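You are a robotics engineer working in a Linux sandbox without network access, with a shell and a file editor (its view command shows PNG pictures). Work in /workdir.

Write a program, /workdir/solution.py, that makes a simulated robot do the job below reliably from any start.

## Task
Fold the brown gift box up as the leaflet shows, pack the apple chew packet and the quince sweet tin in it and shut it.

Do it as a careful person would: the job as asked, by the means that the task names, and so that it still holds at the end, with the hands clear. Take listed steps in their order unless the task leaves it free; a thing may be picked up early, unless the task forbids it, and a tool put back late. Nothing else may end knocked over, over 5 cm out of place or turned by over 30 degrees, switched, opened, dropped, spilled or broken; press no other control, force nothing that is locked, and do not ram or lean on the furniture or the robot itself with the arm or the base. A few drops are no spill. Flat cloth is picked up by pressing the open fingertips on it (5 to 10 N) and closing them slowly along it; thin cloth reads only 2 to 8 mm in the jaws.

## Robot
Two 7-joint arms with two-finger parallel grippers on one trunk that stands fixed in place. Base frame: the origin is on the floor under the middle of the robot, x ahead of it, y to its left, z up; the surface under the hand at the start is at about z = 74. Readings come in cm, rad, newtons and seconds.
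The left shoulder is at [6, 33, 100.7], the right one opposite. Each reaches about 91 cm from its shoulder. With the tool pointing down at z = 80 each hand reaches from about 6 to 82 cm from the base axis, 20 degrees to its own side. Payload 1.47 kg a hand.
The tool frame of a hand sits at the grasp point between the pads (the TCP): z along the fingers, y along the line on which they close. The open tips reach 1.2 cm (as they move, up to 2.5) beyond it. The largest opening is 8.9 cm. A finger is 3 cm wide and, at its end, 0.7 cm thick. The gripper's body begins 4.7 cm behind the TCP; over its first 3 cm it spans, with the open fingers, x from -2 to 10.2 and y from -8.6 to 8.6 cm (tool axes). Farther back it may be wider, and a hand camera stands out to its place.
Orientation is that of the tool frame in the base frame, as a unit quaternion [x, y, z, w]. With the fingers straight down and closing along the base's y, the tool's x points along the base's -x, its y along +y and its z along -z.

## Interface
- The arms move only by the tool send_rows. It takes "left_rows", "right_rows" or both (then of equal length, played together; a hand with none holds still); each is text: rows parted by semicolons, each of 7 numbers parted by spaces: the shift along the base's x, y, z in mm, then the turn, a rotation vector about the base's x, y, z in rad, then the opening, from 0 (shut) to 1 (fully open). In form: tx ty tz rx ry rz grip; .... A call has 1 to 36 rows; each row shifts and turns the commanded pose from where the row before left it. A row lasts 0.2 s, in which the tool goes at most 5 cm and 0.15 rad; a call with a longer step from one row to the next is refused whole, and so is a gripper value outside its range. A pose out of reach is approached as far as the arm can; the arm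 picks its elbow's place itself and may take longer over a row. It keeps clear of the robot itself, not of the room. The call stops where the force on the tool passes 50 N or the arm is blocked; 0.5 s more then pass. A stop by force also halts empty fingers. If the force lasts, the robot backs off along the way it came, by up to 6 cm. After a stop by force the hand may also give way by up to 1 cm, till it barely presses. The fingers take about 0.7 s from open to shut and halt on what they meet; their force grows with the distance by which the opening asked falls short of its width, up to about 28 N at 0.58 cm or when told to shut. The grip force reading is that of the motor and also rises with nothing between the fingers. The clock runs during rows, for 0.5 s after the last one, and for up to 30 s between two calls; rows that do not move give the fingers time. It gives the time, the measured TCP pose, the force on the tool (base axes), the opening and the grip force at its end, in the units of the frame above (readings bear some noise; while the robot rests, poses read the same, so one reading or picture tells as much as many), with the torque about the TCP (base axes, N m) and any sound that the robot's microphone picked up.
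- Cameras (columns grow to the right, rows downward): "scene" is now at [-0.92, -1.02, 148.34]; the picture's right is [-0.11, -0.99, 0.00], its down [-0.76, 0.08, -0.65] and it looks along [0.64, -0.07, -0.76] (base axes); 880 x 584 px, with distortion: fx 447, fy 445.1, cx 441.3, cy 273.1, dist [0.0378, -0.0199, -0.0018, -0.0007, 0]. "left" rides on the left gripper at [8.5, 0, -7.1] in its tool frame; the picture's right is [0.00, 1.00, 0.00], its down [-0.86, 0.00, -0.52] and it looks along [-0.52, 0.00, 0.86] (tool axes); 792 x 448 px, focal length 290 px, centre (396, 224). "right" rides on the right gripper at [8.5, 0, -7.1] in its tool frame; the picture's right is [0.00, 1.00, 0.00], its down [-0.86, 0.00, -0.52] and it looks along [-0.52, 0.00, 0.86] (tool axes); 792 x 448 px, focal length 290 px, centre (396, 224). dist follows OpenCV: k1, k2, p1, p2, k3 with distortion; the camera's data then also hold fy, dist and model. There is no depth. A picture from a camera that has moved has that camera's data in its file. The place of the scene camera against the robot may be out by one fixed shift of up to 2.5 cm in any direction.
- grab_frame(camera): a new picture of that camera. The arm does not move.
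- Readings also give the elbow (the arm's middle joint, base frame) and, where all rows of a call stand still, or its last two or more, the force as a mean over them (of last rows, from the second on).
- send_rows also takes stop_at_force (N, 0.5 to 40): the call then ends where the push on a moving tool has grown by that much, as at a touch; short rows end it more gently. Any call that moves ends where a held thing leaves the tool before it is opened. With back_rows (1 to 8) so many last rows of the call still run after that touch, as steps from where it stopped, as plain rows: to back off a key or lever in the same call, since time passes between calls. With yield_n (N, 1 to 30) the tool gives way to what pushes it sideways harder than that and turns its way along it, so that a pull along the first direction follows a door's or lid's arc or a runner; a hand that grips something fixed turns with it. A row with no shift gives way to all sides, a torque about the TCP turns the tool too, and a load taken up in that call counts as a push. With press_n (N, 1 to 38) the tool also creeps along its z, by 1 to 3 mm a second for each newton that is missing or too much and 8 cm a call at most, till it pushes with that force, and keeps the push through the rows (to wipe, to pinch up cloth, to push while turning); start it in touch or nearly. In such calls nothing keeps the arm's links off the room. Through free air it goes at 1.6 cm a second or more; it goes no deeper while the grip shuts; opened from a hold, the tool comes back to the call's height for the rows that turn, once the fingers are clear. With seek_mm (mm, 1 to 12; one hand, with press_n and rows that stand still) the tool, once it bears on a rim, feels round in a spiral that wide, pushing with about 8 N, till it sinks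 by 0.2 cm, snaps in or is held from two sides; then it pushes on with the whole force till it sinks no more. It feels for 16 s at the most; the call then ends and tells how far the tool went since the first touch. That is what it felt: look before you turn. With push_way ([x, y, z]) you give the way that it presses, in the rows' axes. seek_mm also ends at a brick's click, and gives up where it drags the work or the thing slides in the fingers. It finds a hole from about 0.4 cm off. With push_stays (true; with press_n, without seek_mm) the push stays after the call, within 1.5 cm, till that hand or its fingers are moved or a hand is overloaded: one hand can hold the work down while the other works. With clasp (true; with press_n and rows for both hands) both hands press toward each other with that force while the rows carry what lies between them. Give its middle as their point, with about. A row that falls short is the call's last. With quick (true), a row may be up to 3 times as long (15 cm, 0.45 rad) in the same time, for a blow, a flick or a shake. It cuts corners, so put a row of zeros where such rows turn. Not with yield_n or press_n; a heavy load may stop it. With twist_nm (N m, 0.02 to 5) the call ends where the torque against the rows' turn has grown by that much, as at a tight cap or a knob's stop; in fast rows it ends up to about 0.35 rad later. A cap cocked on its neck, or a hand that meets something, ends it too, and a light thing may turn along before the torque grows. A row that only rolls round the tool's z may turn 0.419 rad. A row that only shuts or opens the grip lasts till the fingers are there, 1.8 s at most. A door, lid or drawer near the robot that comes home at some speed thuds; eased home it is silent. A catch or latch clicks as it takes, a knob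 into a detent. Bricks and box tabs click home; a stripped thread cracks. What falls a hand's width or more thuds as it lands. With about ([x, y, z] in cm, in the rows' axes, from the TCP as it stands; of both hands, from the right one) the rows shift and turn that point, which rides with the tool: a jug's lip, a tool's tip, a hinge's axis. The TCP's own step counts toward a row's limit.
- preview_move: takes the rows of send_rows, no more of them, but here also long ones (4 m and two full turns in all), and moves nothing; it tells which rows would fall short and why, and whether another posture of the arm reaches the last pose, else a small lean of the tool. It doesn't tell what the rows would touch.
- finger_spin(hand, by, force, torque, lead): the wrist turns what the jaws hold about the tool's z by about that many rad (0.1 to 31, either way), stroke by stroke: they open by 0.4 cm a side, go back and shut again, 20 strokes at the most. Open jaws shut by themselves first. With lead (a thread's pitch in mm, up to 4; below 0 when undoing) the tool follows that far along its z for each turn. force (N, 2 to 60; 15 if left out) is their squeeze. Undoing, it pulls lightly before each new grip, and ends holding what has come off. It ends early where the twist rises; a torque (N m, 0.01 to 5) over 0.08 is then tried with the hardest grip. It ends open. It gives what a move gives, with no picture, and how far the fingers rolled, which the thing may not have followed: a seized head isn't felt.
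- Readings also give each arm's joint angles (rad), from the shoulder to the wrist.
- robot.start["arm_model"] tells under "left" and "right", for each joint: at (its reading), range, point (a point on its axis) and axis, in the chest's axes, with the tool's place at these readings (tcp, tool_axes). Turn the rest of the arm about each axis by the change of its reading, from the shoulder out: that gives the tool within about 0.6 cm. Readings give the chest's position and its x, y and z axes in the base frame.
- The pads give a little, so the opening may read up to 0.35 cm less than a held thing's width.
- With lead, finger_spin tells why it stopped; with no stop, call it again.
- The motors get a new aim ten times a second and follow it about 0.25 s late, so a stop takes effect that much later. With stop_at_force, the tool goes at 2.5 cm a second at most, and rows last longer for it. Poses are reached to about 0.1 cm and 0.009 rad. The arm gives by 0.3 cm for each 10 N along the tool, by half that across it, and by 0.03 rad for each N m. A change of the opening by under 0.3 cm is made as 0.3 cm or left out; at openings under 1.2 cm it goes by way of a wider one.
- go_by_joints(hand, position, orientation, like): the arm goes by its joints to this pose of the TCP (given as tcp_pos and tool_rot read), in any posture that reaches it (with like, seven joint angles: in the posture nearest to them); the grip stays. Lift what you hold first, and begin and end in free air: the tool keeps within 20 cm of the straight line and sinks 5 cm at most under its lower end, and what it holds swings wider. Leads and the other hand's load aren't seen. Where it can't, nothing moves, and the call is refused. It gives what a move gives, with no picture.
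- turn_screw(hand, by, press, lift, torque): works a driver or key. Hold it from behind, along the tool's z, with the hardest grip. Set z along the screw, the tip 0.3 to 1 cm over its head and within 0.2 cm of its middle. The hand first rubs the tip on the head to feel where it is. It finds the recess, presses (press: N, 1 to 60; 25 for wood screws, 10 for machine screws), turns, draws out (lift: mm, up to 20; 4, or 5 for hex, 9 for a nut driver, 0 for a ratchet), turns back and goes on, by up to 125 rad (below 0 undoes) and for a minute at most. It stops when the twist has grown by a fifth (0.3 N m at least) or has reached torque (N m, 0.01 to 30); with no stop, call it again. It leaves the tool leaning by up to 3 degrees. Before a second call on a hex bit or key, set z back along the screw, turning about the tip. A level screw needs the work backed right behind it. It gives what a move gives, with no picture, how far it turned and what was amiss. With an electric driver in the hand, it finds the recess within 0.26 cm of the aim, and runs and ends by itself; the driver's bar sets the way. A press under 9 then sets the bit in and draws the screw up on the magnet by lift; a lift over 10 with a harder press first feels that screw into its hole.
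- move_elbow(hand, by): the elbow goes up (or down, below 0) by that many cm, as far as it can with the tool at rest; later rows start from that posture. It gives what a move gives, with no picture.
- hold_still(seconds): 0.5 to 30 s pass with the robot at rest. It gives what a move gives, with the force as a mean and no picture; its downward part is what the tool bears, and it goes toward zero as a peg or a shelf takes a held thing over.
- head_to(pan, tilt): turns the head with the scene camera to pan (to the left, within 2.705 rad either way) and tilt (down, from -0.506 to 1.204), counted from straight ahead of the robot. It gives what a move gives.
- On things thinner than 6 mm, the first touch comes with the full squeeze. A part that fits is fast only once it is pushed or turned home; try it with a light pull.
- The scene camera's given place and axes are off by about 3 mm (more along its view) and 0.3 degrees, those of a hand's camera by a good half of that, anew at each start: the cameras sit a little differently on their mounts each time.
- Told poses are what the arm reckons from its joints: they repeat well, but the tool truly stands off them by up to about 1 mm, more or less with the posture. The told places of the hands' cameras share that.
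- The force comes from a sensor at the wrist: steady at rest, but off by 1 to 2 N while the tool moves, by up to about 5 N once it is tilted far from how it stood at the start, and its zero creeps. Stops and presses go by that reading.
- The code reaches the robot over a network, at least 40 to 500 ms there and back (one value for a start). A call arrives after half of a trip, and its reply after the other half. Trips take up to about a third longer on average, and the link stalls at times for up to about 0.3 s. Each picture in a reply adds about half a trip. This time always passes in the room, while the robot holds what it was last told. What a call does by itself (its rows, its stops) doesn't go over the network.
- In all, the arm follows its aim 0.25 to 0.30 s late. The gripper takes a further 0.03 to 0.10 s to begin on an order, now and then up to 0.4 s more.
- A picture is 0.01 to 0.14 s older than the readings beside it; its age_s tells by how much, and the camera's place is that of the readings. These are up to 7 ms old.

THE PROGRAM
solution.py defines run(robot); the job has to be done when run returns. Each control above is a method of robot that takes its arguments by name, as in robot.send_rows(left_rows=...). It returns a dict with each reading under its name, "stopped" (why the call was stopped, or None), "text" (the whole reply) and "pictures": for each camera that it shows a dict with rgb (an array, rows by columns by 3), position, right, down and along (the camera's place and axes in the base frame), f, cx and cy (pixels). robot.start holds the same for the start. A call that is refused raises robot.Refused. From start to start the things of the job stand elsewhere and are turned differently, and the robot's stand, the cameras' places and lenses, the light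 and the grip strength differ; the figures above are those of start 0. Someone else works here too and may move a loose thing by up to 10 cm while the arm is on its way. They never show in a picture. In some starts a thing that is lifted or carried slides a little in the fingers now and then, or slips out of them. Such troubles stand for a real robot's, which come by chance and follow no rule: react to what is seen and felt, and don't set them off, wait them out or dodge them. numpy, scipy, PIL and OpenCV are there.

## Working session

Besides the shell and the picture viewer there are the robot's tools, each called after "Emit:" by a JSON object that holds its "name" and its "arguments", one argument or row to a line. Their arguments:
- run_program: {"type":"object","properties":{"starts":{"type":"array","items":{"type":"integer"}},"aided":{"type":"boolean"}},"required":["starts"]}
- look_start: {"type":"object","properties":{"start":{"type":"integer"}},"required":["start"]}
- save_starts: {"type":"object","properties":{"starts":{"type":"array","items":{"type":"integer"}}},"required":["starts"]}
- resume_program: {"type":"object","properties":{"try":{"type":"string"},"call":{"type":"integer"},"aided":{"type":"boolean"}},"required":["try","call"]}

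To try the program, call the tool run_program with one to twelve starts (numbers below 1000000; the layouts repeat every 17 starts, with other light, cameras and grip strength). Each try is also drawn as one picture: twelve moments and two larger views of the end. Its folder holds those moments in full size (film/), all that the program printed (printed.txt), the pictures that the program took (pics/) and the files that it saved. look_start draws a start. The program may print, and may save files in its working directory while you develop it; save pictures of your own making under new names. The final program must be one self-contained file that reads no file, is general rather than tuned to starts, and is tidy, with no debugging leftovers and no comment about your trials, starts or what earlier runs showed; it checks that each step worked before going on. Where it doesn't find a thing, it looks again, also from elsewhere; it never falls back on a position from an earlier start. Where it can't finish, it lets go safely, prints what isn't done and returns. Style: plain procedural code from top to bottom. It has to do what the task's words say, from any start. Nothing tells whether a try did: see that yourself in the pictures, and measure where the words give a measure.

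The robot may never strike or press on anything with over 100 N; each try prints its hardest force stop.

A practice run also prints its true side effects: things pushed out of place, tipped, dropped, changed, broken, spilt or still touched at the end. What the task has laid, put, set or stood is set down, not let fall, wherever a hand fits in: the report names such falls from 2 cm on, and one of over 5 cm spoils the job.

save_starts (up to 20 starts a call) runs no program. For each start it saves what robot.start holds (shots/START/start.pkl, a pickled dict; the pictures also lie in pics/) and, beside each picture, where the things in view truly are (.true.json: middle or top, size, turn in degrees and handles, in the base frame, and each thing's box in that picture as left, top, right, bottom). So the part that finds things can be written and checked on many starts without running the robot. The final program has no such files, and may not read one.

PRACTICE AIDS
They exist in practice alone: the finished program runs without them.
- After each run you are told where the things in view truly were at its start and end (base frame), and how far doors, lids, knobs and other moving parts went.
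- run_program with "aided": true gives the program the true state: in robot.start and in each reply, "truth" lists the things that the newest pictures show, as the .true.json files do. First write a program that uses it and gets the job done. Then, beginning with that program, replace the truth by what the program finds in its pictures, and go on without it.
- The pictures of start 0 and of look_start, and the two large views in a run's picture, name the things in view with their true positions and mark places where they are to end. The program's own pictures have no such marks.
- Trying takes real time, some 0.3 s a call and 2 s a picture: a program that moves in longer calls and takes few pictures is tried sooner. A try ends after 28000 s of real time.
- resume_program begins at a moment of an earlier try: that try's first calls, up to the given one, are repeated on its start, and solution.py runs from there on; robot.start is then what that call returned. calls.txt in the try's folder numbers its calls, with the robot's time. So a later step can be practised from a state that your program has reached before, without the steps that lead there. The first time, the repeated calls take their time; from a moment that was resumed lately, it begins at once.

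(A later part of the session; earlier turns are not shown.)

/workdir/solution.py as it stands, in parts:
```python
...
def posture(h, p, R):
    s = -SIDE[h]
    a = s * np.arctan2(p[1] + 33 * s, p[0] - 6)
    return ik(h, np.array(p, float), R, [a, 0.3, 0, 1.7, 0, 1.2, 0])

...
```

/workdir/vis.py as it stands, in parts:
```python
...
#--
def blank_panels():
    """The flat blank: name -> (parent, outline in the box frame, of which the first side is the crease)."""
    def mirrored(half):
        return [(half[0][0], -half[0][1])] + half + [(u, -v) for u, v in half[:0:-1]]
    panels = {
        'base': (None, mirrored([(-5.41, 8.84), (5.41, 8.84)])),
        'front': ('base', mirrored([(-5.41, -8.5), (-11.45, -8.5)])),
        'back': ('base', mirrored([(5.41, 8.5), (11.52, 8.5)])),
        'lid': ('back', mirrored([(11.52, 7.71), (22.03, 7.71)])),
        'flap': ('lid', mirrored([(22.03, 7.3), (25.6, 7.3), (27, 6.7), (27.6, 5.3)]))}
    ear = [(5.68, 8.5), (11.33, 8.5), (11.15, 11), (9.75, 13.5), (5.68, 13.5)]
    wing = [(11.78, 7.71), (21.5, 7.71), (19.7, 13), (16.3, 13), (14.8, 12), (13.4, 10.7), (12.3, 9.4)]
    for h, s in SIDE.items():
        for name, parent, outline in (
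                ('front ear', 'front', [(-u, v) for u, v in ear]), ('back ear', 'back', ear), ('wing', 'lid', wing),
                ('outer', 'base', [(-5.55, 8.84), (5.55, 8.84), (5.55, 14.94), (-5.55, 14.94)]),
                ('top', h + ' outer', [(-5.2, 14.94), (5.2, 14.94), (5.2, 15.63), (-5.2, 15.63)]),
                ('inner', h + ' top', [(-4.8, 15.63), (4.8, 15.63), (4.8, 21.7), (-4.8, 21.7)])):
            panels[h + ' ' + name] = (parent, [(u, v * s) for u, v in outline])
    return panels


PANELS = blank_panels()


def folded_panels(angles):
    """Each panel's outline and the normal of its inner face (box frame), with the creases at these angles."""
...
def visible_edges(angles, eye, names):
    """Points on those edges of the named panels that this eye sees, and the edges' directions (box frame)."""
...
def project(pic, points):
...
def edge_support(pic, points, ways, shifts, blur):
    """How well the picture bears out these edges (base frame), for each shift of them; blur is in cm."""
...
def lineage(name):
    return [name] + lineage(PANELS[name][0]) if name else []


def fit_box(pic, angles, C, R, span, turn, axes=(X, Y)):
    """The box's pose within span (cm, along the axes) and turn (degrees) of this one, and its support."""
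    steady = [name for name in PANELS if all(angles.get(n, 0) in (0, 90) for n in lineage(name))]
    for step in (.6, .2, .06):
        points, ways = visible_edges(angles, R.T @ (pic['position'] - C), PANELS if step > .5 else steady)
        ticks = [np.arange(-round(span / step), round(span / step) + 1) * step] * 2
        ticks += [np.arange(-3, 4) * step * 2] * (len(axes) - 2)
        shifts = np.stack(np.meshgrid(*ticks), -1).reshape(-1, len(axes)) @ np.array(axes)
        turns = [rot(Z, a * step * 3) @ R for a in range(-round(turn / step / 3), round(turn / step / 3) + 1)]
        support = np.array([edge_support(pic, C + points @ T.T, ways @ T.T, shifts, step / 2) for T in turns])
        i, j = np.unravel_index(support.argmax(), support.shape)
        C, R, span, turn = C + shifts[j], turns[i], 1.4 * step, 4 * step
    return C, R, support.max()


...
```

```bash
cd /workdir
python3 - <<'E'
v=open('/workdir/vis.py').read()
model=v[v.index("def blank_panels():"):v.index("def fit_box(")].replace("PANELS = blank_panels()\n\n\n","PANELS = blank_panels()\n\n\n")
head='''"""Fold the gift box, pack the packet and the tin in it, and shut it.

Lengths are in cm and angles in degrees. The box frame has its origin on the table under the middle of the
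base panel, with u toward the lid, v to the left and z up. A pose is (position, rotation, opening).
Folded card springs back, so each crease is bent well beyond its angle and held there a while.
"""
import re

import cv2
import numpy as np
from scipy.spatial.transform import Rotation

X, Y, Z = np.eye(3)
HANDS = ('left', 'right')
SIDE = {'left': 1, 'right': -1}
OTHER = {'left': 'right', 'right': 'left'}
TABLE = 74.0
FULLY_OPEN = 8.88
CAMERA_PLACE = np.array([8.5, 0, -7.1])
CAMERA_AXES = np.array([[0, 1, 0], [-.8555, 0, -.5178], [-.5178, 0, .8555]])
FINGERTIP = np.array([[x * i, y * j, z] for x, y, z in ((1.5, .47, 0), (.8, 1.25, -.7))
                      for i in (1, -1) for j in (1, -1)])

CARD = .28
MID = CARD / 2
FRONT_CREASE = np.array([-5.41, 0, MID])
BACK_CREASE = np.array([5.41, 0, MID])
LID_CREASE = np.array([5.41, 0, 6.25])
LID_LENGTH = 10.51
SIDE_CREASE = 8.84

GRID_X, GRID_Y = np.arange(30, 95, .1), np.arange(-60, 60, .1)
ITEM_HEIGHT = 1.8
ITEMS = {
    'apple chew packet': {'size': (11, 5.4), 'label': (10.2, 4.6), 'border': 'green', 'tints': (.12, .06, .02, -.02)},
    'quince sweet tin': {'size': (9.6, 5.6), 'label': (7.7, 4), 'border': 'yellow', 'tints': (.62, .47, .37, .3)}}

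S = {}


# ---------------------------------------------------------------- geometry

def sin(degrees):
    return np.sin(np.radians(degrees))


def cos(degrees):
    return np.cos(np.radians(degrees))


def unit(vector):
    return np.asarray(vector, float) / np.linalg.norm(vector)


def rot(axis, degrees):
    return Rotation.from_rotvec(unit(axis) * np.radians(degrees)).as_matrix()


def heading(vector):
    return np.degrees(np.arctan2(vector[1], vector[0]))


def require(condition, complaint):
    if not condition:
        raise RuntimeError(complaint)


# ---------------------------------------------------------------- model of the box, and pictures

'''
vision='''def fit_box(pic, C, R, span, turn, axes=(X, Y)):
    """The box's origin and axes, within span (along the axes) and turn of those given, and their support."""
    angles = S['angles']
    steady = [name for name in PANELS if all(angles.get(n, 0) in (0, 90) for n in lineage(name))]
    for step in (.6, .2, .06):
        points, ways = visible_edges(angles, R.T @ (pic['position'] - C), PANELS if step > .5 else steady)
        ticks = [np.arange(-round(span / step), round(span / step) + 1) * step] * 2
        ticks += [np.arange(-3, 4) * step * 2] * (len(axes) - 2)
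        shifts = np.stack(np.meshgrid(*ticks), -1).reshape(-1, len(axes)) @ np.array(axes)
        turns = [rot(Z, i * step * 3) @ R for i in range(-round(turn / step / 3), round(turn / step / 3) + 1)]
        support = np.array([edge_support(pic, C + points @ T.T, ways @ T.T, shifts, step / 2) for T in turns])
        i, j = np.unravel_index(support.argmax(), support.shape)
        C, R, span, turn = C + shifts[j], turns[i], 1.4 * step, 4 * step
    return C, R, support.max() + panel_support(pic, C, R, angles, PANELS)


def panel_support(pic, C, R, angles, names):
    points, ways = visible_edges(angles, R.T @ (pic['position'] - C), names)
    return edge_support(pic, C + points @ R.T, ways @ R.T, np.zeros((1, 3)), .2)[0]


def fit_crease(pic, C, R, name):
    """The angle of one crease; where the picture leaves it in doubt, angles near the expected one win."""
    moving = [n for n in PANELS if name in lineage(n)]
    trials = np.arange(-41 if name == 'lid' else -11, 97 if name in ('lid', 'back') else 131, 2)
    support = np.array([panel_support(pic, C, R, {**S['angles'], name: a}, moving) for a in trials])
    likely = np.exp(-((trials - S['angles'][name]) / 20) ** 2)
    return trials[(support * (1 + .4 * likely) + 1.5 * likely).argmax()]


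def overhead(pic, z):
    """The picture's log colours on the level plane at height z: rows along x, columns along y, 1 mm apart."""
    x, y = np.meshgrid(GRID_X, GRID_Y, indexing='ij')
    log = cv2.GaussianBlur(np.log(pic['rgb'].astype(np.float32) + 10), (0, 0), .7)
    pixels = project(pic, np.dstack([x, y, np.full_like(x, z)]))
    return cv2.remap(log, pixels, None, cv2.INTER_LINEAR, borderValue=(np.nan,) * 3)


def table_edge(pics):
    """The x at which the grey floor gives way to the wood."""
    plane = np.hstack([overhead(pic, TABLE)[:, abs(GRID_Y) < 45] for pic in pics])
    warmth = 2 * plane[..., 0] - plane[..., 2]
    rise = np.nan_to_num(np.clip(warmth[6:] - warmth[:-6], -.3, .3)).mean(1)
    rise = np.convolve(rise, np.hanning(9), 'same')
    return GRID_X[3 + rise[GRID_X[3:-3] < 56].argmax()]


def find_item(pic, name, level):
    """The middle and heading of an item that lies at this level, from its label or else its outline; or None."""
    item = ITEMS[name]
    red, green, blue = np.moveaxis(np.nan_to_num(overhead(pic, level + ITEM_HEIGHT)), -1, 0)
    tint = green - red if item['border'] == 'green' else (green - blue - .6 * (red - green)) * (red > green)
    shapes = []
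    for least in item['tints']:
        coloured = np.uint8(tint > least)
        blobs = cv2.findContours(cv2.dilate(coloured, np.ones((5, 5))), cv2.RETR_EXTERNAL, cv2.CHAIN_APPROX_SIMPLE)
        for hull in map(cv2.convexHull, blobs[0]):
            if 4000 < cv2.contourArea(hull) < 13000:
                inside = cv2.erode(cv2.fillConvexPoly(np.zeros_like(coloured), hull, 1), np.ones((7, 7)))
                label = cv2.morphologyEx(inside & (1 - coloured), cv2.MORPH_OPEN, np.ones((3, 3)))
                holes = cv2.findContours(label, cv2.RETR_EXTERNAL, cv2.CHAIN_APPROX_SIMPLE)[0]
                shapes += [(hole, item['label'], 0) for hole in holes]
                if label.sum() < .2 * inside.sum():
                    shapes.append((hull, np.add(item['size'], .7), .03))
    best, found = .16, None
    for outline, size, handicap in shapes:
        corners = cv2.boxPoints(cv2.minAreaRect(outline))[:, ::-1] / 10 + [GRID_X[0], GRID_Y[0]]
        short, long = sorted(np.diff(corners[:3], axis=0), key=np.linalg.norm)
        misfit = np.abs(np.linalg.norm([long, short], axis=1) / size - 1).max() + handicap
        if misfit < best:
            best, found = misfit, (np.array([*corners.mean(0), level]), heading(long))
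    return found


'''
open('/workdir/p1.py','w').write(head+model+vision)
E
cat > p2.py <<'E'
# ---------------------------------------------------------------- poses

def tool(camera_heading, lean=0, lean_heading=0):
    """Fingers down with the camera on that heading; then the hand leans over toward lean_heading."""
    return rot([-sin(lean_heading), cos(lean_heading), 0], lean) @ rot(Z, camera_heading) @ np.diag([1., -1, -1])


def side_tool(hand, lean):
    """The hand leans out to its own side, with the jaws closing along u."""
    return tool(-90 * SIDE[hand], lean, 90 * SIDE[hand])


def tip_reach(opening):
    """How far the fingertips stand beyond the TCP."""
    return np.sqrt(5.5 ** 2 - (opening / 2 - .9) ** 2) - 3.01


def in_base(point):
    return S['C'] + S['R'] @ point


def tips_at(point, R, opening=0):
    """The pose with the middle of the fingertips at this point; point and R are in the box frame."""
    return in_base(point - R[:, 2] * tip_reach(opening)), S['R'] @ R, opening


def pushing(crease, flat, upright, radius, angle, R):
    """Shut fingertips just behind a panel that points along flat at 0 degrees and along upright at 90."""
    normal = upright * cos(angle) - flat * sin(angle)
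    point = crease + radius * (flat * cos(angle) + upright * sin(angle))
    return tips_at(point - normal * ((FINGERTIP @ R.T @ normal).max() + MID), R)


def camera_over(eye, target, up=X):
    along = unit(np.subtract(target, eye))
    right = unit(np.cross(along, up))
    R = Rotation.from_matrix(np.stack([right, np.cross(along, right), along], 1) @ CAMERA_AXES).as_matrix()
    return eye - R @ CAMERA_PLACE, R, FULLY_OPEN


def shifted(pose, u=0, v=0, z=0):
    return pose[0] + S['R'] @ [u, v, z], pose[1], pose[2]


def drawn_back(pose, distance):
    return pose[0] - distance * pose[1][:, 2], pose[1], pose[2]


def opened(pose, opening):
    return pose[0], pose[1], opening


def turned(pose, point, axis, degrees):
    """The pose turned about a line that is given in the box frame."""
    T, point = rot(S['R'] @ axis, degrees), in_base(point)
    return point + T @ (pose[0] - point), T @ pose[1], pose[2]


# ---------------------------------------------------------------- moving the hands

def call(control, **arguments):
    S['reply'] = getattr(S['robot'], control)(**arguments)
    S['clicks'] += str(S['reply'].get('heard')).count('click')
    return S['reply']


def wait(seconds):
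    call('hold_still', seconds=seconds)


def width(hand):
    return S['reply'][hand + '_width']


def here(hand):
    return S['aim'][hand]


def take_reading_as_aim(hand):
    R = Rotation.from_quat(S['reply'][hand + '_tool_rot']).as_matrix()
    S['aim'][hand] = np.array(S['reply'][hand + '_tcp_pos'], float), R, here(hand)[2]


def go(hand, *poses, step=4.0, turn=.13, **options):
    """Go straight from pose to pose, by step cm and turn rad a row at most. Tells whether a touch ended it."""
    S['holds'].setdefault(hand, None)
    aims = [here(hand)]
    for p, R, opening in poses:
        p0, R0, _ = aims[-1]
        twist = Rotation.from_matrix(R @ R0.T).as_rotvec()
        n = int(np.ceil(max(1, np.linalg.norm(p - p0) / step - 1e-3, np.linalg.norm(twist) / turn - 1e-3)))
        aims += [(p0 + (p - p0) * t, Rotation.from_rotvec(twist * t).as_matrix() @ R0, opening)
                 for t in np.arange(1, n + 1) / n]
    batch, rest = aims[:37], aims[37:]
    rows = [(*(b[0] - a[0]) * 10, *Rotation.from_matrix(b[1] @ a[1].T).as_rotvec(), np.clip(b[2] / FULLY_OPEN, 0, 1))
            for a, b in zip(batch, batch[1:])]
    reply = call('send_rows', **{hand + '_rows': ';'.join(' '.join('%.5f' % x for x in row) for row in rows)}, **options)
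    S['aim'][hand] = batch[-1]
    fell_short = any('out of reach' in key for key in reply)
    if reply['stopped'] or fell_short:
        take_reading_as_aim(hand)
    if reply['stopped'] and 'left the tool' in reply['stopped']:
        row = re.search(r'row (\d+)', reply['stopped'])
        rest = aims[int(row.group(1)):] if row else aims[-1:]
    elif reply['stopped']:
        require('stop_at_force' in options, 'the %s hand was stopped' % hand)
        return True
    elif fell_short:
        require(np.linalg.norm(here(hand)[0] - batch[-1][0]) < 1.5, 'the %s hand could not reach' % hand)
    return bool(rest) and go(hand, *rest, step=step + .01, turn=turn + .001, **options)


def swing_and_twist(hand, R):
    """The tool's lean, as a rotation vector, and its camera's heading within the range of the last joint."""
    axis = np.cross(R[:, 2], Z)
    swing = axis / max(np.linalg.norm(axis), 1e-9) * np.arccos(np.clip(-R[2, 2], -1, 1))
    middle = -40 * SIDE[hand]
    return swing, (heading(Rotation.from_rotvec(-swing).as_matrix() @ R[:, 0]) - middle + 180) % 360 - 180 + middle


def travel(hand, *poses, **options):
    """Like go, for free air: the tool turns the way round that the last joint allows."""
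    way = [here(hand)]
    for p, R, opening in poses:
        p0, (swing0, twist0), (swing, twist) = way[-1][0], swing_and_twist(hand, way[-1][1]), swing_and_twist(hand, R)
        n = 1 + int(np.hypot(twist - twist0, np.degrees(np.linalg.norm(swing - swing0))) / 21)
        for t in np.arange(1, n + 1) / n:
            lean = Rotation.from_rotvec(swing0 + (swing - swing0) * t).as_matrix()
            way.append((p0 + (p - p0) * t, lean @ tool(twist0 + (twist - twist0) * t), opening))
    go(hand, *way[1:], **options)
    take_reading_as_aim(hand)


def go_elbow_up(hand, pose):
    """Go by the joints, into the plain posture with the elbow above the line from shoulder to hand."""
    p, R, _ = pose
    s = SIDE[hand]
    shoulder = -s * np.arctan2(p[1] - 33 * s, p[0] - 6)
    call('go_by_joints', hand=hand, position=p.tolist(), orientation=Rotation.from_matrix(R).as_quat().tolist(),
         like=[float(shoulder), -.2, 0, 2.2, 0, 1.2, float(shoulder + s * np.radians(swing_and_twist(hand, R)[1]))])
    S['holds'].setdefault(hand, None)
    take_reading_as_aim(hand)


def grip(hand, opening):
    go(hand, opened(here(hand), opening))


def press(hand, force):
    """Press straight down; the push stays until the hand is moved again."""
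    go(hand, *[here(hand)] * 3, press_n=force, push_way=[0, 0, -1], push_stays=True)
    take_reading_as_aim(hand)
    S['pressing'].add(hand)


def unload(hand):
    if hand in S['pressing']:
        S['pressing'].remove(hand)
        travel(hand, shifted(here(hand), z=2.6), step=.7)


def park(hand):
    pose = np.array([48., 30 * SIDE[hand], 98]), side_tool(hand, 20), here(hand)[2]
    travel(hand, pose)
    try:
        go_elbow_up(hand, pose)
    except S['robot'].Refused:
        print('The %s arm keeps its posture.' % hand)
    del S['holds'][hand]


def release(hand):
    """Let go of whatever the hand holds, back out along the fingers and park."""
    if hand not in S['holds']:
        return
    held, S['holds'][hand] = S['holds'][hand], None
    if held == 'item':
        go(hand, shifted(here(hand), z=TABLE + 2.5 - here(hand)[0][2]), step=.3, stop_at_force=4)
    if held in ('front', 'side', 'item'):
        grip(hand, max(width(hand) + .8, 3.4 if held == 'front' else 2.4))
    unload(hand)
    if here(hand)[0][2] < TABLE + 22:
        go(hand, drawn_back(here(hand), 8), step=2.5)
    park(hand)


# ---------------------------------------------------------------- looking

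def picture(camera):
    pic = dict(call('grab_frame', camera=camera)['pictures'][camera])
    if camera == 'scene':
        T, shift = S['scene error']
        pic.update({axis: T @ pic[axis] for axis in ('right', 'down', 'along')}, position=T @ pic['position'] + shift)
    return pic


def locate(expected=None, camera='scene'):
    """Measure the box's pose and the creases whose expected angles are given. Tells whether the box had moved."""
    S['angles'].update(expected or {})
    pic = picture(camera)
    C, R, support = fit_box(pic, S['C'], S['R'], 1.8, 4)
    far = fit_box(pic, S['C'], S['R'], 13, 20)
    if far[2] > 1.3 * support:
        C, R, support = far
    require(support > 30, 'the box is not to be seen')
    for name in expected or {}:
        S['angles'][name] = fit_crease(pic, C, R, name)
    shift, turn = C - S['C'], heading(S['R'].T @ R[:, 0])
    gain = .5 if np.linalg.norm(shift) < .5 and abs(turn) < 2 else 1
    S['C'], S['R'] = S['C'] + gain * shift, rot(Z, gain * turn) @ S['R']
    return np.linalg.norm(shift) > 1 or abs(turn) > 4


def search_box():
    """Find the box, with a hand's camera where the scene camera fails."""
    for camera in ('scene',) + HANDS:
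        if camera != 'scene':
            travel(camera, camera_over([52, 14 * SIDE[camera], 116], [55, 5 * SIDE[camera], TABLE]))
        try:
            return locate(camera=camera)
        except RuntimeError:
            require(camera != HANDS[-1], 'the box is not to be found')
        finally:
            release(camera)


def approach(hand, *poses):
    """Travel up to the box, and make sure that it still stands where it did."""
    travel(hand, *poses)
    require(not locate(), 'the box has been moved')


def survey():
    """Find the blank and the table's edge, and work out the scene camera's error."""
    call('head_to', pan=0, tilt=.93)
    for x, z in ((55, 110), (59, 115), (51, 106)):
        for hand in sorted(HANDS, key=lambda h: here(h)[0][1] * SIDE[h]):
            go_elbow_up(hand, camera_over([x, 17 * SIDE[hand], z], [x + 2, 10 * SIDE[hand], TABLE]))
        pics = [picture(hand) for hand in HANDS]
        S['C'], S['R'], support = max((fit_box(pic, np.array([x, 0, TABLE]), np.eye(3), 17, 40) for pic in pics),
                                      key=lambda fit: fit[2])
        if support > 70:
            break
    require(support > 70, 'the flat box is not to be found')
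    S['edge'] = table_edge(pics)
    S['home'] = np.array([max(54, S['edge'] + 7), 0, TABLE])
    S['sightings'] = {name: find_item(pics[0], name, TABLE) or find_item(pics[1], name, TABLE) for name in ITEMS}
    release('left')

    # Half a turn of the wrist reverses the hand camera's own error, so two such views average it out.
    S['scene error'], pairs = (np.eye(3), np.zeros(3)), []
    spot = np.array([min(S['C'][0], 55), np.clip(S['C'][1], -8, 3), TABLE + 23])
    for camera_heading in (124, -56):
        travel('right', (spot, tool(camera_heading), FULLY_OPEN))
        near, scene = picture('right'), picture('scene')
        C, R, near_support = fit_box(near, S['C'], S['R'], 3, 5)
        c, r, support = fit_box(scene, C, R, 3.6, 2, (scene['right'], scene['down'], scene['along']))
        require(min(near_support, support) > 50, 'the flat box has been moved')
        pairs.append((*C, *c, heading(R[:, 0]), heading(r[:, 0])))
    mean = np.mean(pairs, 0)
    T = rot(Z, mean[6] - mean[7])
    S['C'], S['R'], S['scene error'] = mean[:3], rot(Z, mean[6]), (T, mean[:3] - T @ mean[3:6])


# ---------------------------------------------------------------- holding the box

def front_jaws(hand, angle, radius, low, high):
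    """Jaws over the front wall's plane at this angle, with the pads at low and high off that plane."""
    T = rot(Y, angle - 90)
    point = FRONT_CREASE + [0, 3.6 * SIDE[hand], 0] + T @ [(low + high) / 2, 0, radius]
    return tips_at(point, T @ side_tool(hand, 25), high - low)


def settle_front(hand, angle):
    """Lower the pinched front wall until its crease meets the table, which tells where the crease is."""
    S['holds'][hand], S['angles']['front'] = 'front', angle
    require(.12 < width(hand) < .65, 'the front wall is not in the jaws')
    touched = go(hand, shifted(here(hand), z=-1.2), step=.06, stop_at_force=3)
    u, _, z = S['R'].T @ (here(hand)[0] - in_base(FRONT_CREASE))
    if touched:
        S['C'] = in_base(X * np.clip(u + z * cos(angle) / sin(angle), -.5, .5))
        go(hand, shifted(here(hand), z=.12))


def hold_front(hand):
    if S['holds'].get(hand) == 'front':
        return
    release(hand)
    locate({'front': S['angles']['front']})
    plane = max(S['angles']['front'], 45)
    slant = sin(plane - S['angles']['front'])
    radius = 2.8 if plane > 55 else 3.6
    low = min(-6.1 * slant - .65, -1.7)
    wide = front_jaws(hand, plane, radius, low, low + 3.4)
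    approach(hand, drawn_back(wide, 9))
    go(hand, drawn_back(wide, 4), wide, step=2)
    near = front_jaws(hand, plane, radius, -6.1 * slant - MID - .45, -radius * slant + MID + .45)
    shut = shifted(front_jaws(hand, plane, radius, 0, 0), z=.4)
    go(hand, near, near, near, ((2 * near[0] + shut[0]) / 3, shut[1], 0), shut, shut, step=.7)
    settle_front(hand, plane)


def bend_front(hand, angle):
    start = S['angles']['front']
    turns = np.linspace(0, angle - start, 2 + int(abs(angle - start) / 6))[1:]
    go(hand, *[turned(here(hand), FRONT_CREASE + .1 * Z, Y, turn) for turn in turns])
    S['angles']['front'] = angle


def carry_home(hand):
    p, R, opening = here(hand)
    go(hand, (S['home'] + S['R'].T @ (p - S['C']), S['R'].T @ R, opening), step=1.5, turn=.05)
    S['C'], S['R'] = S['home'], np.eye(3)
    require(width(hand) > .12, 'the box has slipped out of the jaws')


def hold_flat_side(hand):
    """Press on the side wall while it still lies flat."""
    if S['holds'].get(hand) != 'flat':
        release(hand)
        pose = tips_at([0, 17.3 * SIDE[hand], CARD + 1.07], side_tool(hand, 40), 6)
        approach(hand, shifted(pose, z=8))
        go(hand, shifted(pose, z=.4))
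        press(hand, 20)
        S['holds'][hand] = 'flat'


def astride(hand, height, opening, out=0):
    """Fingers on both faces of a side wall, leaning so that the palm is over the wall's top at this height."""
    R = tool(180, 38, 180)
    palm = np.array([-3, (SIDE_CREASE + MID + out - opening / 2) * SIDE[hand], height])
    return in_base(palm - R @ [1.8, 0, -4.7]), S['R'] @ R, opening


def hold_side(hand):
    if S['holds'].get(hand) != 'side':
        release(hand)
        pose = astride(hand, 8.2, 3.5, 1.25)
        approach(hand, drawn_back(pose, 9))
        go(hand, pose, step=2.5)
        pinch_side(hand)


def pinch_side(hand):
    """Shut the jaws on the doubled side wall; its tabs may have to scrape over the floor first."""
    S['holds'][hand] = 'side'
    for _ in range(5):
        grip(hand, 0)
        if width(hand) > 1.3:
            wait(2.5)
        if width(hand) <= 1.3:
            break
        grip(hand, width(hand) + .5)
    require(.7 < width(hand) <= 1.3, 'the %s side wall is not doubled' % hand)


def bring_home():
    """Look for the box, and carry it back if it stands far from the place of work."""
    search_box()
    if S['angles'] and (np.linalg.norm(S['C'] - S['home']) > 2.5 or abs(heading(S['R'][:, 0])) > 6):
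        hand = 'left' if S['C'][1] > 0 else 'right'
        (hold_side if S['angles'].get(hand + ' top') == 90 else hold_front)(hand)
        carry_home(hand)
        release(hand)


# ---------------------------------------------------------------- front and back wall

def drag_to_edge(hand):
    """Slide the blank, by pressing on it, until its front wall overhangs the table's edge."""
    goal = np.array([S['edge'] + 7.6, 0, TABLE])
    pose = tips_at([.5, 0, CARD + .31], tool(0, 12), 7.5)
    approach(hand, shifted(pose, z=8))
    go(hand, shifted(pose, z=.4))
    press(hand, 9)
    for _ in range(4):
        locate()
        off = S['C'] - goal
        if abs(off[0]) < .4 and abs(off[1]) < 2.5 and abs(heading(S['R'][:, 0])) < 3:
            return press(hand, 15)
        p, R, opening = here(hand)
        go(hand, (goal + S['R'].T @ (p - S['C']), S['R'].T @ R, opening),
           step=1, turn=.04, press_n=9, push_way=[0, 0, -1])
        take_reading_as_aim(hand)
        S['C'], S['R'] = goal, np.eye(3)
    raise RuntimeError('the blank did not follow the hand')


def raise_front():
    """Fork the overhanging front wall, lift it, and carry the blank back onto the table by it."""
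    if not S['angles']:
        drag_to_edge('right')
        way = [front_jaws('left', 45, r * cos(45 - a), -r * sin(45 - a) - MID, 4 - r * sin(45 - a) - MID)
               for a, r in np.linspace([-26, 5], [45, 4.2], 9)]
        travel('left', shifted(way[0], -3, 4, 9), shifted(way[0], -3, 0, 1))
        go('left', way[0], step=1.5)
        go('left', *way[1:])
        S['angles']['front'] = 45
        shut = front_jaws('left', 45, 3, 0, 0)
        go('left', *[front_jaws('left', 45, r, -MID, gap - MID) for r, gap in ((3.8, 3), (3.3, 2), *[(3, 1.2)] * 3)],
           shut, shut)
        S['holds']['left'] = 'front'
        release('right')
        go('left', shifted(here('left'), z=.4))
        settle_front('left', 45)
    hold_front('left')
    carry_home('left')
    bend_front('left', 69)
    wait(3)
    bend_front('left', 45)
    release('left')
    locate({'front': 36})
    require(S['angles']['front'] > 20, 'the front wall has not come up')


def raise_back():
    """Tip the lid off the table by pressing the front wall down, get a finger under it and swing it up."""
    R = side_tool('right', 60)
    under = tips_at([17.3, -10.4, 2.5], R)
    travel('right', shifted(under, 0, -8, 10), shifted(under, 0, -6, 1))
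    tipping = [tips_at([-3.91 - 4.3 * cos(a), 2, .33 + 4.3 * sin(a)], tool(180), 5) for a in (48, 36, 24, 12, 0)]
    approach('left', shifted(tipping[0], z=5))
    go('left', *tipping, step=1)
    go('right', under)
    go('left', *tipping[::-1], shifted(tipping[0], z=3), step=1)
    on_base = tips_at([.3, 2, CARD + .63], tool(180, 25, 180), 5)
    travel('left', shifted(on_base, z=7), shifted(on_base, z=3.5))
    go('left', shifted(on_base, z=.2), step=.7)
    press('left', 18)
    way = [pushing(BACK_CREASE - 10.4 * Y, X, Z, 12.3, a, R) for a in np.linspace(22, 102, 19)]
    go('right', *way)
    wait(2)
    go('right', *way[:2:-1], shifted(way[3], v=-7))
    release('left')
    locate({'back': 46, 'front': 28})
    require(S['angles']['back'] > 30, 'the back wall has not come up')


def crease_front():
    hold_front('left')
    carry_home('left')
    bend_front('left', 128)
    wait(6)
    bend_front('left', 78)
    release('left')
    locate({'front': 74})
    require(S['angles']['front'] > 62, 'the front wall does not stay up')


def crease_back():
    """Push the lid far over the base, nearer and nearer to the back wall so that the lid's crease is spared."""
    hold_flat_side('left')
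    keys = np.array([(42, 12, 9.6, 0), (80, 11, 9.6, 0), (112, 9.5, 9.6, 35), (120, 9, 6.8, 35), (130, 7.3, 6.8, 35),
                     (148, 7, 6.8, 25)])
    way = []
    for angle in (*range(35, 112, 7), *range(112, 149, 4)):
        radius, v, pitch = [np.interp(angle, keys[:, 0], column) for column in keys.T[1:]]
        way.append(pushing(BACK_CREASE - v * Y, X, Z, radius, angle, rot(Y, pitch) @ side_tool('right', 60)))
    travel('right', shifted(way[0], 0, -8, 2))
    go('right', shifted(way[0], v=-3), *way)
    wait(7)
    go('right', *way[:4:-1], shifted(way[5], v=-8))
    locate({'back': 82, 'front': 74})
    require(S['angles']['back'] > 69, 'the back wall does not stay up')


# ---------------------------------------------------------------- ears and side walls

def push_flap_in(hand, way):
    """Swing an ear or a wing along this way, hold it there, and back out until it no longer follows."""
    s = SIDE[hand]
    travel(hand, shifted(way[0], 0, 7 * s, 2))
    go(hand, *way, step=2)
    wait(5)
    go(hand, *way[-2:7:-1], shifted(way[8], v=3 * s), shifted(way[8], 0, 12 * s, 2), step=2)


def fold_ears(hand):
    s = SIDE[hand]
    release(hand)
    hold_flat_side(OTHER[hand])
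    for end in (-1, 1):
        crease = np.array([5.7 * end, 8.495 * s, 2.2])
        push_flap_in(hand, [pushing(crease, Y * s, -X * end, radius, angle, side_tool(hand, 60))
                            for angle, radius in np.linspace([-20, 4.3], [145, 3.8], 15)])
    ears = {hand + ' front ear': 82, hand + ' back ear': 82}
    locate({'back': 80, 'front': 72, **ears})
    require(all(S['angles'][ear] > 60 for ear in ears), 'the %s ears do not stay in' % hand)


def side_jaws(hand, inner, lean, opening):
    """The inner fingertip's pad at this place (out, up), the other one farther out and lower."""
    out, up = np.add(inner, opening / 2 * np.array([cos(lean), -sin(lean)]))
    return tips_at([-.8, out * SIDE[hand], up], tool(180, lean, 90 * SIDE[hand]), opening)


def scooping(hand, angle, lean, opening):
    """The inner finger under the side wall, which stands straight at this angle."""
    crease, along, normal = np.array([[SIDE_CREASE, MID], [cos(angle), sin(angle)], [sin(angle), -cos(angle)]])
    back, up = np.array([[sin(lean), cos(lean)], [-cos(lean), sin(lean)]])
    if angle < 90 - lean:
        return side_jaws(hand, crease + 12.75 * along - 2.3 * back - 1.4 * up, lean, opening)
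    depth = max(0, -.47 * up @ normal, -(1.25 * up + .7 * back) @ normal)
    return side_jaws(hand, crease + 10.5 * along + (depth + MID) * normal, lean, opening)


def rolling(hand, angle, outer_height, radius, lean=None):
    """One finger outside the upright outer wall, the other on the inner wall, rolled over by this angle."""
    top = min(.6 * angle, 90)
    crease = np.array([SIDE_CREASE - .685 * sin(top), MID + 6.1 + .685 * cos(top)])
    inner = crease + radius * np.array([-sin(angle), cos(angle)]) + MID * np.array([cos(angle), sin(angle)])
    out, up = [SIDE_CREASE + MID, MID + outer_height] - inner
    return side_jaws(hand, inner, lean or heading([out, -up]), np.hypot(out, up))


def roll_side_over(hand):
    """The other hand tips the box so that a finger gets under the side wall, which then goes up and over the ears."""
    s, other = SIDE[hand], OTHER[hand]
    level = here(other)
    under = tips_at([-.8, 19.2 * s, 1.1], tool(180, 48, 90 * s))
    travel(hand, shifted(under, 0, 7 * s, 10), shifted(under, 0, 5 * s, .5))
    go(other, turned(level, -11 * s * Y, X, 11 * s), turn=.04)
    go(hand, under, step=2)
    go(other, level, turn=.04)
    go(hand, *[scooping(hand, *key) for key in ((20, 48, 0), (30, 50, 0), (40, 53, 0), (50, 56, 0), (60, 60, 1.5),
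                                                (70, 60, 3), (80, 60, 4.5), (90, 60, 5))], step=1.5)
    way = [rolling(hand, *key) for key in (
        (15, 5, 3.6, 60), (30, 5, 3.6, 60), (45, 4.7, 3.7, 60), (60, 4.4, 3.9), (75, 4.1, 4.1), (90, 3.7, 4.3),
        (105, 3.2, 4.4), (120, 2.6, 4.6), (135, 1.9, 4.8), (150, 1.4, 5), (165, 1.2, 5), (180, 1.2, 5))]
    go(hand, *way[:3], turn=.06, step=1)
    go(hand, *way[3:10], turn=.06)
    S['angles'].update({hand + ' outer': 70, hand + ' top': 60, hand + ' inner': 60})
    go(hand, opened(way[10], 0), opened(way[11], 0), turn=.06)
    pinch_side(hand)
    wait(2)


def press_tabs(hand):
    """The palm presses the wall's top down while the jaws only guide the tabs into their slots."""
    go(hand, opened(shifted(here(hand), v=-.5 * SIDE[hand]), width(hand) + 1.1))
    unload(hand)
    go(hand, astride(hand, 8, here(hand)[2]), turn=.08, step=1)
    go(hand, *[astride(hand, 7.7, .9)] * 2)
    for force in (12, 25, 38):
        if force < 38 or S['clicks'] < 2:
            press(hand, force)
    wait(2)


def fold_side(hand):
    s, other = SIDE[hand], OTHER[hand]
    first = S['angles'].get(other + ' top') != 90
    release(hand)
    if first:
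        hold_front(other)
        bend_front(other, 90)
        carry_home(other)
    else:
        hold_side(other)
    if hand + ' top' in S['angles']:
        hold_side(hand)
    else:
        S['clicks'] = 0
        roll_side_over(hand)
    press_tabs(hand)
    if S['clicks'] < 2:
        grip(hand, 0)
        press(hand, 38)
        wait(3)
        if S['clicks'] < 2 and first:
            # While the back wall leans, its ear stands too high for the wall's top to come down.
            release(other)
            way = [pushing(BACK_CREASE - 5 * s * Y, X, Z, 19, a, side_tool(other, 60)) for a in (72, 81, 90, 99)]
            travel(other, shifted(way[0], 0, -14 * s, 2), shifted(way[0], 0, -6 * s, 1))
            go(other, *way)
            press(hand, 38)
            wait(2)
            go(other, way[0], shifted(way[0], 0, -14 * s, 2))
        require(S['clicks'] >= 2, 'the %s tabs have not clicked home' % hand)
        press_tabs(hand)
    S['angles'].update({hand + ' ' + name: 90 for name in ('outer', 'top', 'inner', 'front ear', 'back ear')},
                       front=90, back=89)
    release(other)
    grip(hand, width(hand) + 1.1)
    unload(hand)
    go(hand, astride(hand, 8.2, 2, .5))
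    pinch_side(hand)


# ---------------------------------------------------------------- wings and tuck flap

def fold_wing(hand):
    s = SIDE[hand]
    if S['holds'].get(hand) != 'side':
        release(hand)
    hold_side(OTHER[hand])
    release(hand)
    locate()
    keys = np.array([(0, 0, 4.2), (15, 1.2, 4.2), (30, 1.9, 4.2), (50, 1.7, 4.1), (70, 1.1, 3.9), (90, .3, 3.8),
                     (110, -.4, 3.8), (130, -1.2, 3.8), (155, -2.1, 3.8)])
    way = []
    for angle in range(-25, 156, 12):
        sway, radius = [np.interp(angle, keys[:, 0], column) for column in keys.T[1:]]
        R = rot(Z, s * np.interp(angle, (90, 155), (0, 25))) @ side_tool(hand, 60)
        way.append(pushing(LID_CREASE + [-sway, 7.71 * s, 4.6], Y * s, -X, radius, angle, R))
    push_flap_in(hand, way)
    locate({hand + ' wing': 97})
    require(S['angles'][hand + ' wing'] > 72, 'the %s wing does not stay in' % hand)


def lid_edge(lid, v):
    """A point on the tuck flap's crease, with the lid at this angle."""
    return LID_CREASE + rot(Y, -lid) @ [0, v, LID_LENGTH]


def flap_jaws(lid, flap, opening):
    T = rot(Y, -lid - flap)
    return tips_at(lid_edge(lid, 2.5) + 2.1 * T[:, 2], T @ side_tool('left', 25), opening)


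def fold_tuck_flap():
    """Pinch the flap and roll it forward, drawing the lid back so that it stays clear of the box's mouth."""
    release('left')
    hold_side('right')
    lid, flap = S['angles'].get('lid', 0), S['angles'].get('flap', 0)
    wide = shifted(flap_jaws(lid, flap, 8.5), 1.4 * cos(lid + flap), 0, .6)
    travel('left', drawn_back(wide, 7))
    go('left', wide, step=2)
    go('left', *[shifted(flap_jaws(lid, flap, opening), opening / 6) for opening in (6, 4, 2, 1.2, 1.2, 0)])
    S['holds']['left'] = 'front'
    require(width('left') > .12, 'the tuck flap is not in the jaws')
    go('left', *[shifted(flap_jaws(*key[:2], 0), key[2]) for key in np.linspace([lid, flap, 0], [-56, 135, .3], 16)])
    wait(5)
    go('left', *[shifted(flap_jaws(*key[:2], 0), key[2]) for key in np.linspace([-56, 135, .3], [-30, 72, .15], 8)])
    release('left')
    release('right')
    locate({'lid': -23, 'flap': 73})
    require(S['angles']['lid'] < -10 and S['angles']['flap'] > 55, 'the tuck flap does not stay folded')


# ---------------------------------------------------------------- packing

def in_box(point):
    u, v, _ = S['R'].T @ (point - S['C'])
    return abs(u) < 4 and abs(v) < 6


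def search_item(name):
    """Look for an item from one place after another, beginning on the side where it was seen last."""
    seen = S['sightings'][name]
    hands = HANDS if seen and seen[0][1] > 0 else HANDS[::-1]
    for x, y, z in ((60, 33, 104), (50, 6, 108), (65, 20, 110), (62, 45, 108), (48, 28, 106)):
        for hand in hands:
            release(OTHER[hand])
            travel(hand, camera_over([x, y * SIDE[hand], z], [x + 3, y * SIDE[hand], TABLE]))
            found = find_item(picture(hand), name, TABLE)
            if found:
                S['sightings'][name] = found
                return found
    raise RuntimeError('the %s is not to be found' % name)


def item_pose(hand, middle, item_heading, opening):
    """Jaws across an item, leaning as they must in the box to keep the hand off the lid."""
    s = SIDE[hand]
    R = rot(Z, (item_heading + 55 * s + 90) % 180 - 90 + 35 * s) @ rot(Y, -10) @ side_tool(hand, 0)
    return middle + Z - R[:, 2] * tip_reach(opening), R, opening


def over_box(hand, u, z, opening):
    return item_pose(hand, in_base([u, 0, z]), heading(S['R'][:, 1]), opening)


def pick_item(hand, name, found):
    across = ITEMS[name]['size'][1]
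    opening = across + 1.3 if in_box(found[0]) else 8.4
    for _ in range(3):
        travel(hand, shifted(item_pose(hand, *found, opening), z=10))
        before, found = found, find_item(picture(hand), name, found[0][2])
        require(found, 'the %s has been moved' % name)
        if np.linalg.norm(found[0] - before[0]) < 1.5:
            break
    pose = item_pose(hand, *found, across)
    go(hand, opened(shifted(pose, z=7), opening))
    require(not go(hand, opened(pose, opening), step=.5, stop_at_force=8), 'something is in the way of the fingers')
    go(hand, *[opened(pose, across + .6)] * 2)
    S['holds'][hand] = 'item'
    grip(hand, across - .15)
    check_held(hand, name)
    go(hand, shifted(here(hand), z=3), step=1.5)
    check_held(hand, name)


def check_held(hand, name):
    if not .08 < width(hand) - here(hand)[2] < 1:
        S['holds'][hand] = 'item' if width(hand) - here(hand)[2] >= 1 else None
        raise RuntimeError('the %s is not in the jaws' % name)


def pack(name):
    floor = CARD + ITEM_HEIGHT * len(S['packed'])
    middle, item_heading = search_item(name)
    hand = 'left' if middle[1] > S['C'][1] else 'right'
    release(OTHER[hand])
    across = ITEMS[name]['size'][1]
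    if not in_box(middle):
        pick_item(hand, name, (middle, item_heading))
        squeeze = here(hand)[2]
        go(hand, shifted(here(hand), z=9), step=2.5)
        travel(hand, shifted(over_box(hand, -1, 12.5, squeeze), v=14 * SIDE[hand]))
        check_held(hand, name)
        locate()
        go(hand, over_box(hand, -1, 10.5, squeeze), over_box(hand, .6, 6.5, squeeze), step=2)
        check_held(hand, name)
        if not go(hand, over_box(hand, .6, floor + .7, squeeze), step=.5, stop_at_force=8):
            go(hand, over_box(hand, .6, floor - .2, squeeze), step=.1, stop_at_force=3)
        grip(hand, across + .7)
        S['holds'][hand] = None
        go(hand, shifted(here(hand), z=5), step=2)
    travel(hand, over_box(hand, -1.4, 11, across + .7))
    found = find_item(picture(hand), name, TABLE + floor)
    release(hand)
    require(found and in_box(found[0]), 'the %s does not lie in the box' % name)
    S['packed'].append(name)


# ---------------------------------------------------------------- shutting

def behind_lid(lid, inset, opening, lean, pitch=0):
    """The rear fingertip on the lid's outer face, inset from its edge; the other one stands ahead of it."""
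    point = lid_edge(lid, -1) + rot(Y, -lid) @ [MID, 0, -inset]
    point[0] = max(point[0], lid_edge(lid, -1)[0] + MID)
    T = rot(Y, -pitch)
    return tips_at(point + T @ [-opening / 2, 0, 1.5 * sin(lean)], T @ side_tool('right', lean), opening)


def tucking(lid, inset, flap, gap, down):
    """One fingertip on the lid, inset from its edge; the other so far down the tuck flap and a gap off it."""
    rear = lid_edge(lid, -1) + rot(Y, -lid) @ [MID, 0, -inset]
    front = lid_edge(lid, -1) + rot(Y, -lid - flap) @ [MID + gap, 0, down]
    T = rot(Y, -heading((rear - front)[::2]))
    return tips_at((rear + front) / 2 + T @ [0, 0, 1.5 * sin(20)], T @ side_tool('right', 20),
                   np.linalg.norm(rear - front))


def hold_rim():
    """The left jaws nudge the box, take the top corner of its wall between them and press it down."""
    pose = tips_at([0, 8.63 - .725 * cos(65), 6.75 - .725 * sin(65)], tool(180, 65, 90), 1.45)
    approach('left', shifted(pose, 0, 7, 3))
    go('left', shifted(pose, v=2))
    go('left', pose, shifted(pose, z=-.3), step=.5)
    S['C'] = in_base(-.35 * Y)
    press('left', 30)


def shut_lid():
    """Swing the lid down, squeezing the tuck flap in behind the front wall on the way, and press it home."""
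    hold_rim()
    way = [behind_lid(lid, 2.2, 8.4, lean) for lid, lean in ((-33, 35), (-22, 35), (-11, 33), (0, 30), (10, 27), (20, 24))]
    travel('right', drawn_back(way[0], 8))
    go('right', *way, step=2)
    go('right', *[tucking(*key) for key in (
        (30, 2.6, 78, 1.2, 6), (38, 3.2, 78, 1, 5), (44, 3.8, 80, .3, 3.8), (47, 4, 95, 0, 3.3), (50, 4, 108, 0, 3.2),
        (53, 4, 117, 0, 3.2), (58, 4, 118, 0, 3.2), (62, 4, 116, 0, 3.2), (66, 4, 113, 0, 3.1))], step=1.5)
    way = [behind_lid(*key, 15, 15) for key in ((68, 3.8, 5.5), (72, 3.4, 6), (77, 3, 6), (82, 2.6, 6), (87, 2.4, 6))]
    require(not go('right', *way, step=.5, stop_at_force=15), 'the lid has caught on the rim')
    press('right', 4)
    press('right', 10)
    wait(5)
    release('right')
    release('left')
    S['angles'].update({'flap': 89, 'left wing': 95, 'right wing': 95})
    travel('right', camera_over(in_base([-2, -24, 20]), in_base([0, 0, 5]), -Y))
    locate({'lid': 91}, 'right')
    release('right')
    require(S['angles']['lid'] > 83, 'the lid does not stay shut')


# ---------------------------------------------------------------- the job

STEPS = (
    ('finding the box', survey),
    ('raising the front wall', raise_front),
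    ('raising the back wall', raise_back),
    ('creasing the front wall', crease_front),
    ('creasing the back wall', crease_back),
    ('folding the right ears', fold_ears, 'right'),
    ('folding the left ears', fold_ears, 'left'),
    ('folding the right side wall', fold_side, 'right'),
    ('folding the left side wall', fold_side, 'left'),
    ('folding the right wing', fold_wing, 'right'),
    ('folding the left wing', fold_wing, 'left'),
    ('folding the tuck flap', fold_tuck_flap),
    ('packing the apple chew packet', pack, 'apple chew packet'),
    ('packing the quince sweet tin', pack, 'quince sweet tin'),
    ('shutting the lid', shut_lid))


def clear_hands():
    for hand in sorted(HANDS, key=lambda h: S['holds'].get(h) is not None):
        for _ in range(2):
            try:
                release(hand)
            except (RuntimeError, S['robot'].Refused) as trouble:
                print('While letting go: %s.' % trouble)


def attempt(what, step, *arguments):
    """Do one step; after a trouble let go, look anew and begin the step again. Tells whether it is done."""
    for _ in range(5):
        try:
            if step is not survey and not S['holds']:
                bring_home()
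            step(*arguments)
            return True
        except (RuntimeError, S['robot'].Refused) as trouble:
            print('While %s: %s.' % (what, trouble))
            clear_hands()
    return False


def run(robot):
    S.clear()
    S.update(robot=robot, reply=robot.start, clicks=0, holds={}, pressing=set(), angles={}, packed=[], R=np.eye(3))
    S['aim'] = {hand: (None, None, FULLY_OPEN) for hand in HANDS}
    for hand in HANDS:
        take_reading_as_aim(hand)
    for i, step in enumerate(STEPS):
        if not attempt(*step):
            print('Not done: %s.' % ', '.join(left[0] for left in STEPS[i:]))
            return
    print('The box is folded, packed and shut.')
E
cat p1.py p2.py > main.py
cat > dev.py <<'E'


# ---- dev logging
import pickle, inspect, builtins, time, traceback
np.set_printoptions(precision=2, suppress=True, linewidth=200)
LOG = open('log.txt', 'w'); D = {'n': 0, 'calls': 0, 'seen': {}, 'margin': 9}
LIM = np.array([[-3.054, 3.054], [-2.02, 2.06], [-3.054, 3.054], [-0.05, 3.159], [-3.054, 3.054], [-1.658, 3.107], [-3.054, 3.054]])
def log(*a): builtins.print(*a, file=LOG, flush=True)
def print(*a): builtins.print(*a); log('PRINT', *a)
def truth(r):
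    t = r.get('truth', []); return t.get('things', t) if isinstance(t, dict) else t
def short(n): return ''.join(w[0] for w in n.replace('wall', '').replace('lid wing', 'wing').replace('tuck flap', 'P').split())
def tline(T):
    return ' '.join(('%.1f,%.1f,%.0f' % (*a['centre'][:2], a['yaw'] + 90) + (' t%d' % a['tilt'] if a['tilt'] > 1 else '')) if a['name'] == 'brown gift box' else '%s=%.0f' % (short(a['name'][15:]), a['now']) for a in T if a['name'] == 'brown gift box' or 'now' in a and abs(a['now']) > 2.9)
def who():
    return '<'.join(f.function for f in inspect.stack(0)[2:8] if f.function not in ('go', 'call', '_call', 'attempt', 'run', '_run', '<module>', 'step'))[:40]
_call = call
def call(control, **k):
    r = _call(control, **k); D['calls'] += 1
    D['seen'].update({a['name']: a for a in truth(r)})
    h = k.get('hand') or ('left' if 'left_rows' in k else 'right' if 'right_rows' in k else None)
    if h:
        q = np.array(r[h + '_joint angles']); m = np.minimum(q - LIM[:, 0], LIM[:, 1] - q)
        log('. %d %.0fs %s %s p%s F%s w%.2f g%.0f q%s | %s' % (D['calls'], r['clock'], who(), h[0], np.round(r[h + '_tcp_pos'], 1), np.round(r[h + '_force']), r[h + '_width'], r[h + '_grip_force'], q.round(1), tline(truth(r))))
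        if m.min() < .1: log('LIMIT', who(), h, q)
    if r.get('heard'): log('HEARD', D['calls'], r['heard'])
    if r['stopped']: log('STOP', D['calls'], who(), r['stopped'][:70])
    for key in r:
        if 'reach' in key: log('REACH', D['calls'], who(), str(r[key])[:130])
    if control == 'grab_frame':
        D['n'] += 1; p = dict(r['pictures'][k['camera']]); p['rgb'] = cv2.imencode('.png', p['rgb'])[1]
        pickle.dump(dict(pics={k['camera']: p}, truth={a['name']: a for a in truth(r)}, seen=dict(D['seen']), S={n: v for n, v in S.items() if n not in ('robot', 'reply')}, where=who()), open('d%02d.pkl' % D['n'], 'wb'))
    return r
_fit = fit_box
def fit_box(*a):
    f = _fit(*a); D.setdefault('fits', []).append('%.2f,%.2f,%.1f q%.0f' % (*f[0][:2], heading(f[1][:, 0]), f[2])); return f
_locate = locate
def locate(expected=None, camera='scene'):
    b = '%.2f,%.2f,%.1f' % (*S['C'][:2], heading(S['R'][:, 0])); D['fits'] = []
    try: return _locate(expected, camera)
    finally: log('LOC d%d' % D['n'], who(), 'was', b, 'fit', D['fits'][0], 'far', D['fits'][1].split()[1], {short(n): int(S['angles'][n]) for n in expected or {}}, '|', tline(truth(S['reply'])))
_find = find_item
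def find_item(pic, name, level):
    f = _find(pic, name, level); t = D['seen'].get(name)
    log('ITEM d%d' % D['n'], name[:5], f and (f[0], round(f[1])), t and (t['centre'], t['yaw'])); return f
_attempt = attempt
def attempt(what, *a):
    log('STEP', what, 'call', D['calls'], '%.0fs' % S['reply']['clock'])
    pickle.dump({n: v for n, v in S.items() if n not in ('robot', 'reply')}, open('s%d.pkl' % D['calls'], 'wb'))
    ok = _attempt(what, *a)
    if what == 'finding the box' and ok: log('SURVEY', D['fits'], S['C'], heading(S['R'][:, 0]), S['edge'], S['scene error'][1], tline(D['seen'].values()))
    return ok
E
cat main.py dev.py > solution.py; python3 -m pyflakes main.py 2>/dev/null; awk 'length>120' main.py; python3 -c "import solution"; rm -f log.txt; wc -l main.py; sed -n 150,221p rep.py
```

```text
    reply = call('send_rows', **{hand + '_rows': ';'.join(' '.join('%.5f' % x for x in row) for row in rows)}, **options)
    way = [behind_lid(lid, 2.2, 8.4, lean) for lid, lean in ((-33, 35), (-22, 35), (-11, 33), (0, 30), (10, 27), (20, 24))]
1096 main.py
        for i in range(len(a)):
            n = 20 if not stop_at_force else int(max(20, max(np.linalg.norm(rows[h][i, :3]) for h in rows) * 4))
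            for j in range(n):
                for h in rows:
                    r = rows[h][i]; s.g[h] = r[6]; p, R = s.cmd[h]; s.cmd[h] = (p + r[:3] / 10 / n, Rot.from_rotvec(r[3:6] / n).as_matrix() @ R)
                    if np.linalg.norm(s.F[h]) > 50: stopped = 'force'
                    if stop_at_force and r[:3].any() and -(s.F[h] - F0[h]) @ r[:3] / np.linalg.norm(r[:3]) > stop_at_force: stopped = 'stopped in row %d: touch' % (i + 1)
                if stopped: break
                s.tick()
                if j % 5 == 0: s.watch()
            s.arms(rows)
            if stopped:
                for h in rows: s.cmd[h] = s.pose(h)
                break
        for j in range(50): s.tick()
        s.watch()
        if press_n and not push_stays:
            for h in rows: s.stay.pop(h)
        return s.out(stopped)
    def hold_still(s, seconds):
        for j in range(int(min(seconds, 6) * 100)): s.tick()
        return s.out()
    def go_by_joints(s, hand, position, orientation, like=None):
        h = hand; s.stay.pop(h, None); s.cmd[h] = s.aim[h] = (np.array(position, float), Rot.from_quat(orientation).as_matrix())
        a = s.m.joint(h).qposadr[0]; s.d.qpos[a:a + 7] = np.r_[np.array(position) / 100, np.array(orientation)[[3, 0, 1, 2]]]; mujoco.mj_forward(s.m, s.d)
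        s.q[h], e = ik(h, *s.cmd[h], like)
        if e > 1e-3: s.hits[(h, 'jump reach')] = 1
        return s.hold_still(.2)
    def head_to(s, **k): return s.out()
    def move_elbow(s, **k): return s.out()
    def grab_frame(s, camera):
        r = s.out(); r['pictures'] = {camera: s.st['pictures'][camera]}; return r
    def contacts(s):
        out = {}
        for i, c in enumerate(s.d.contact):
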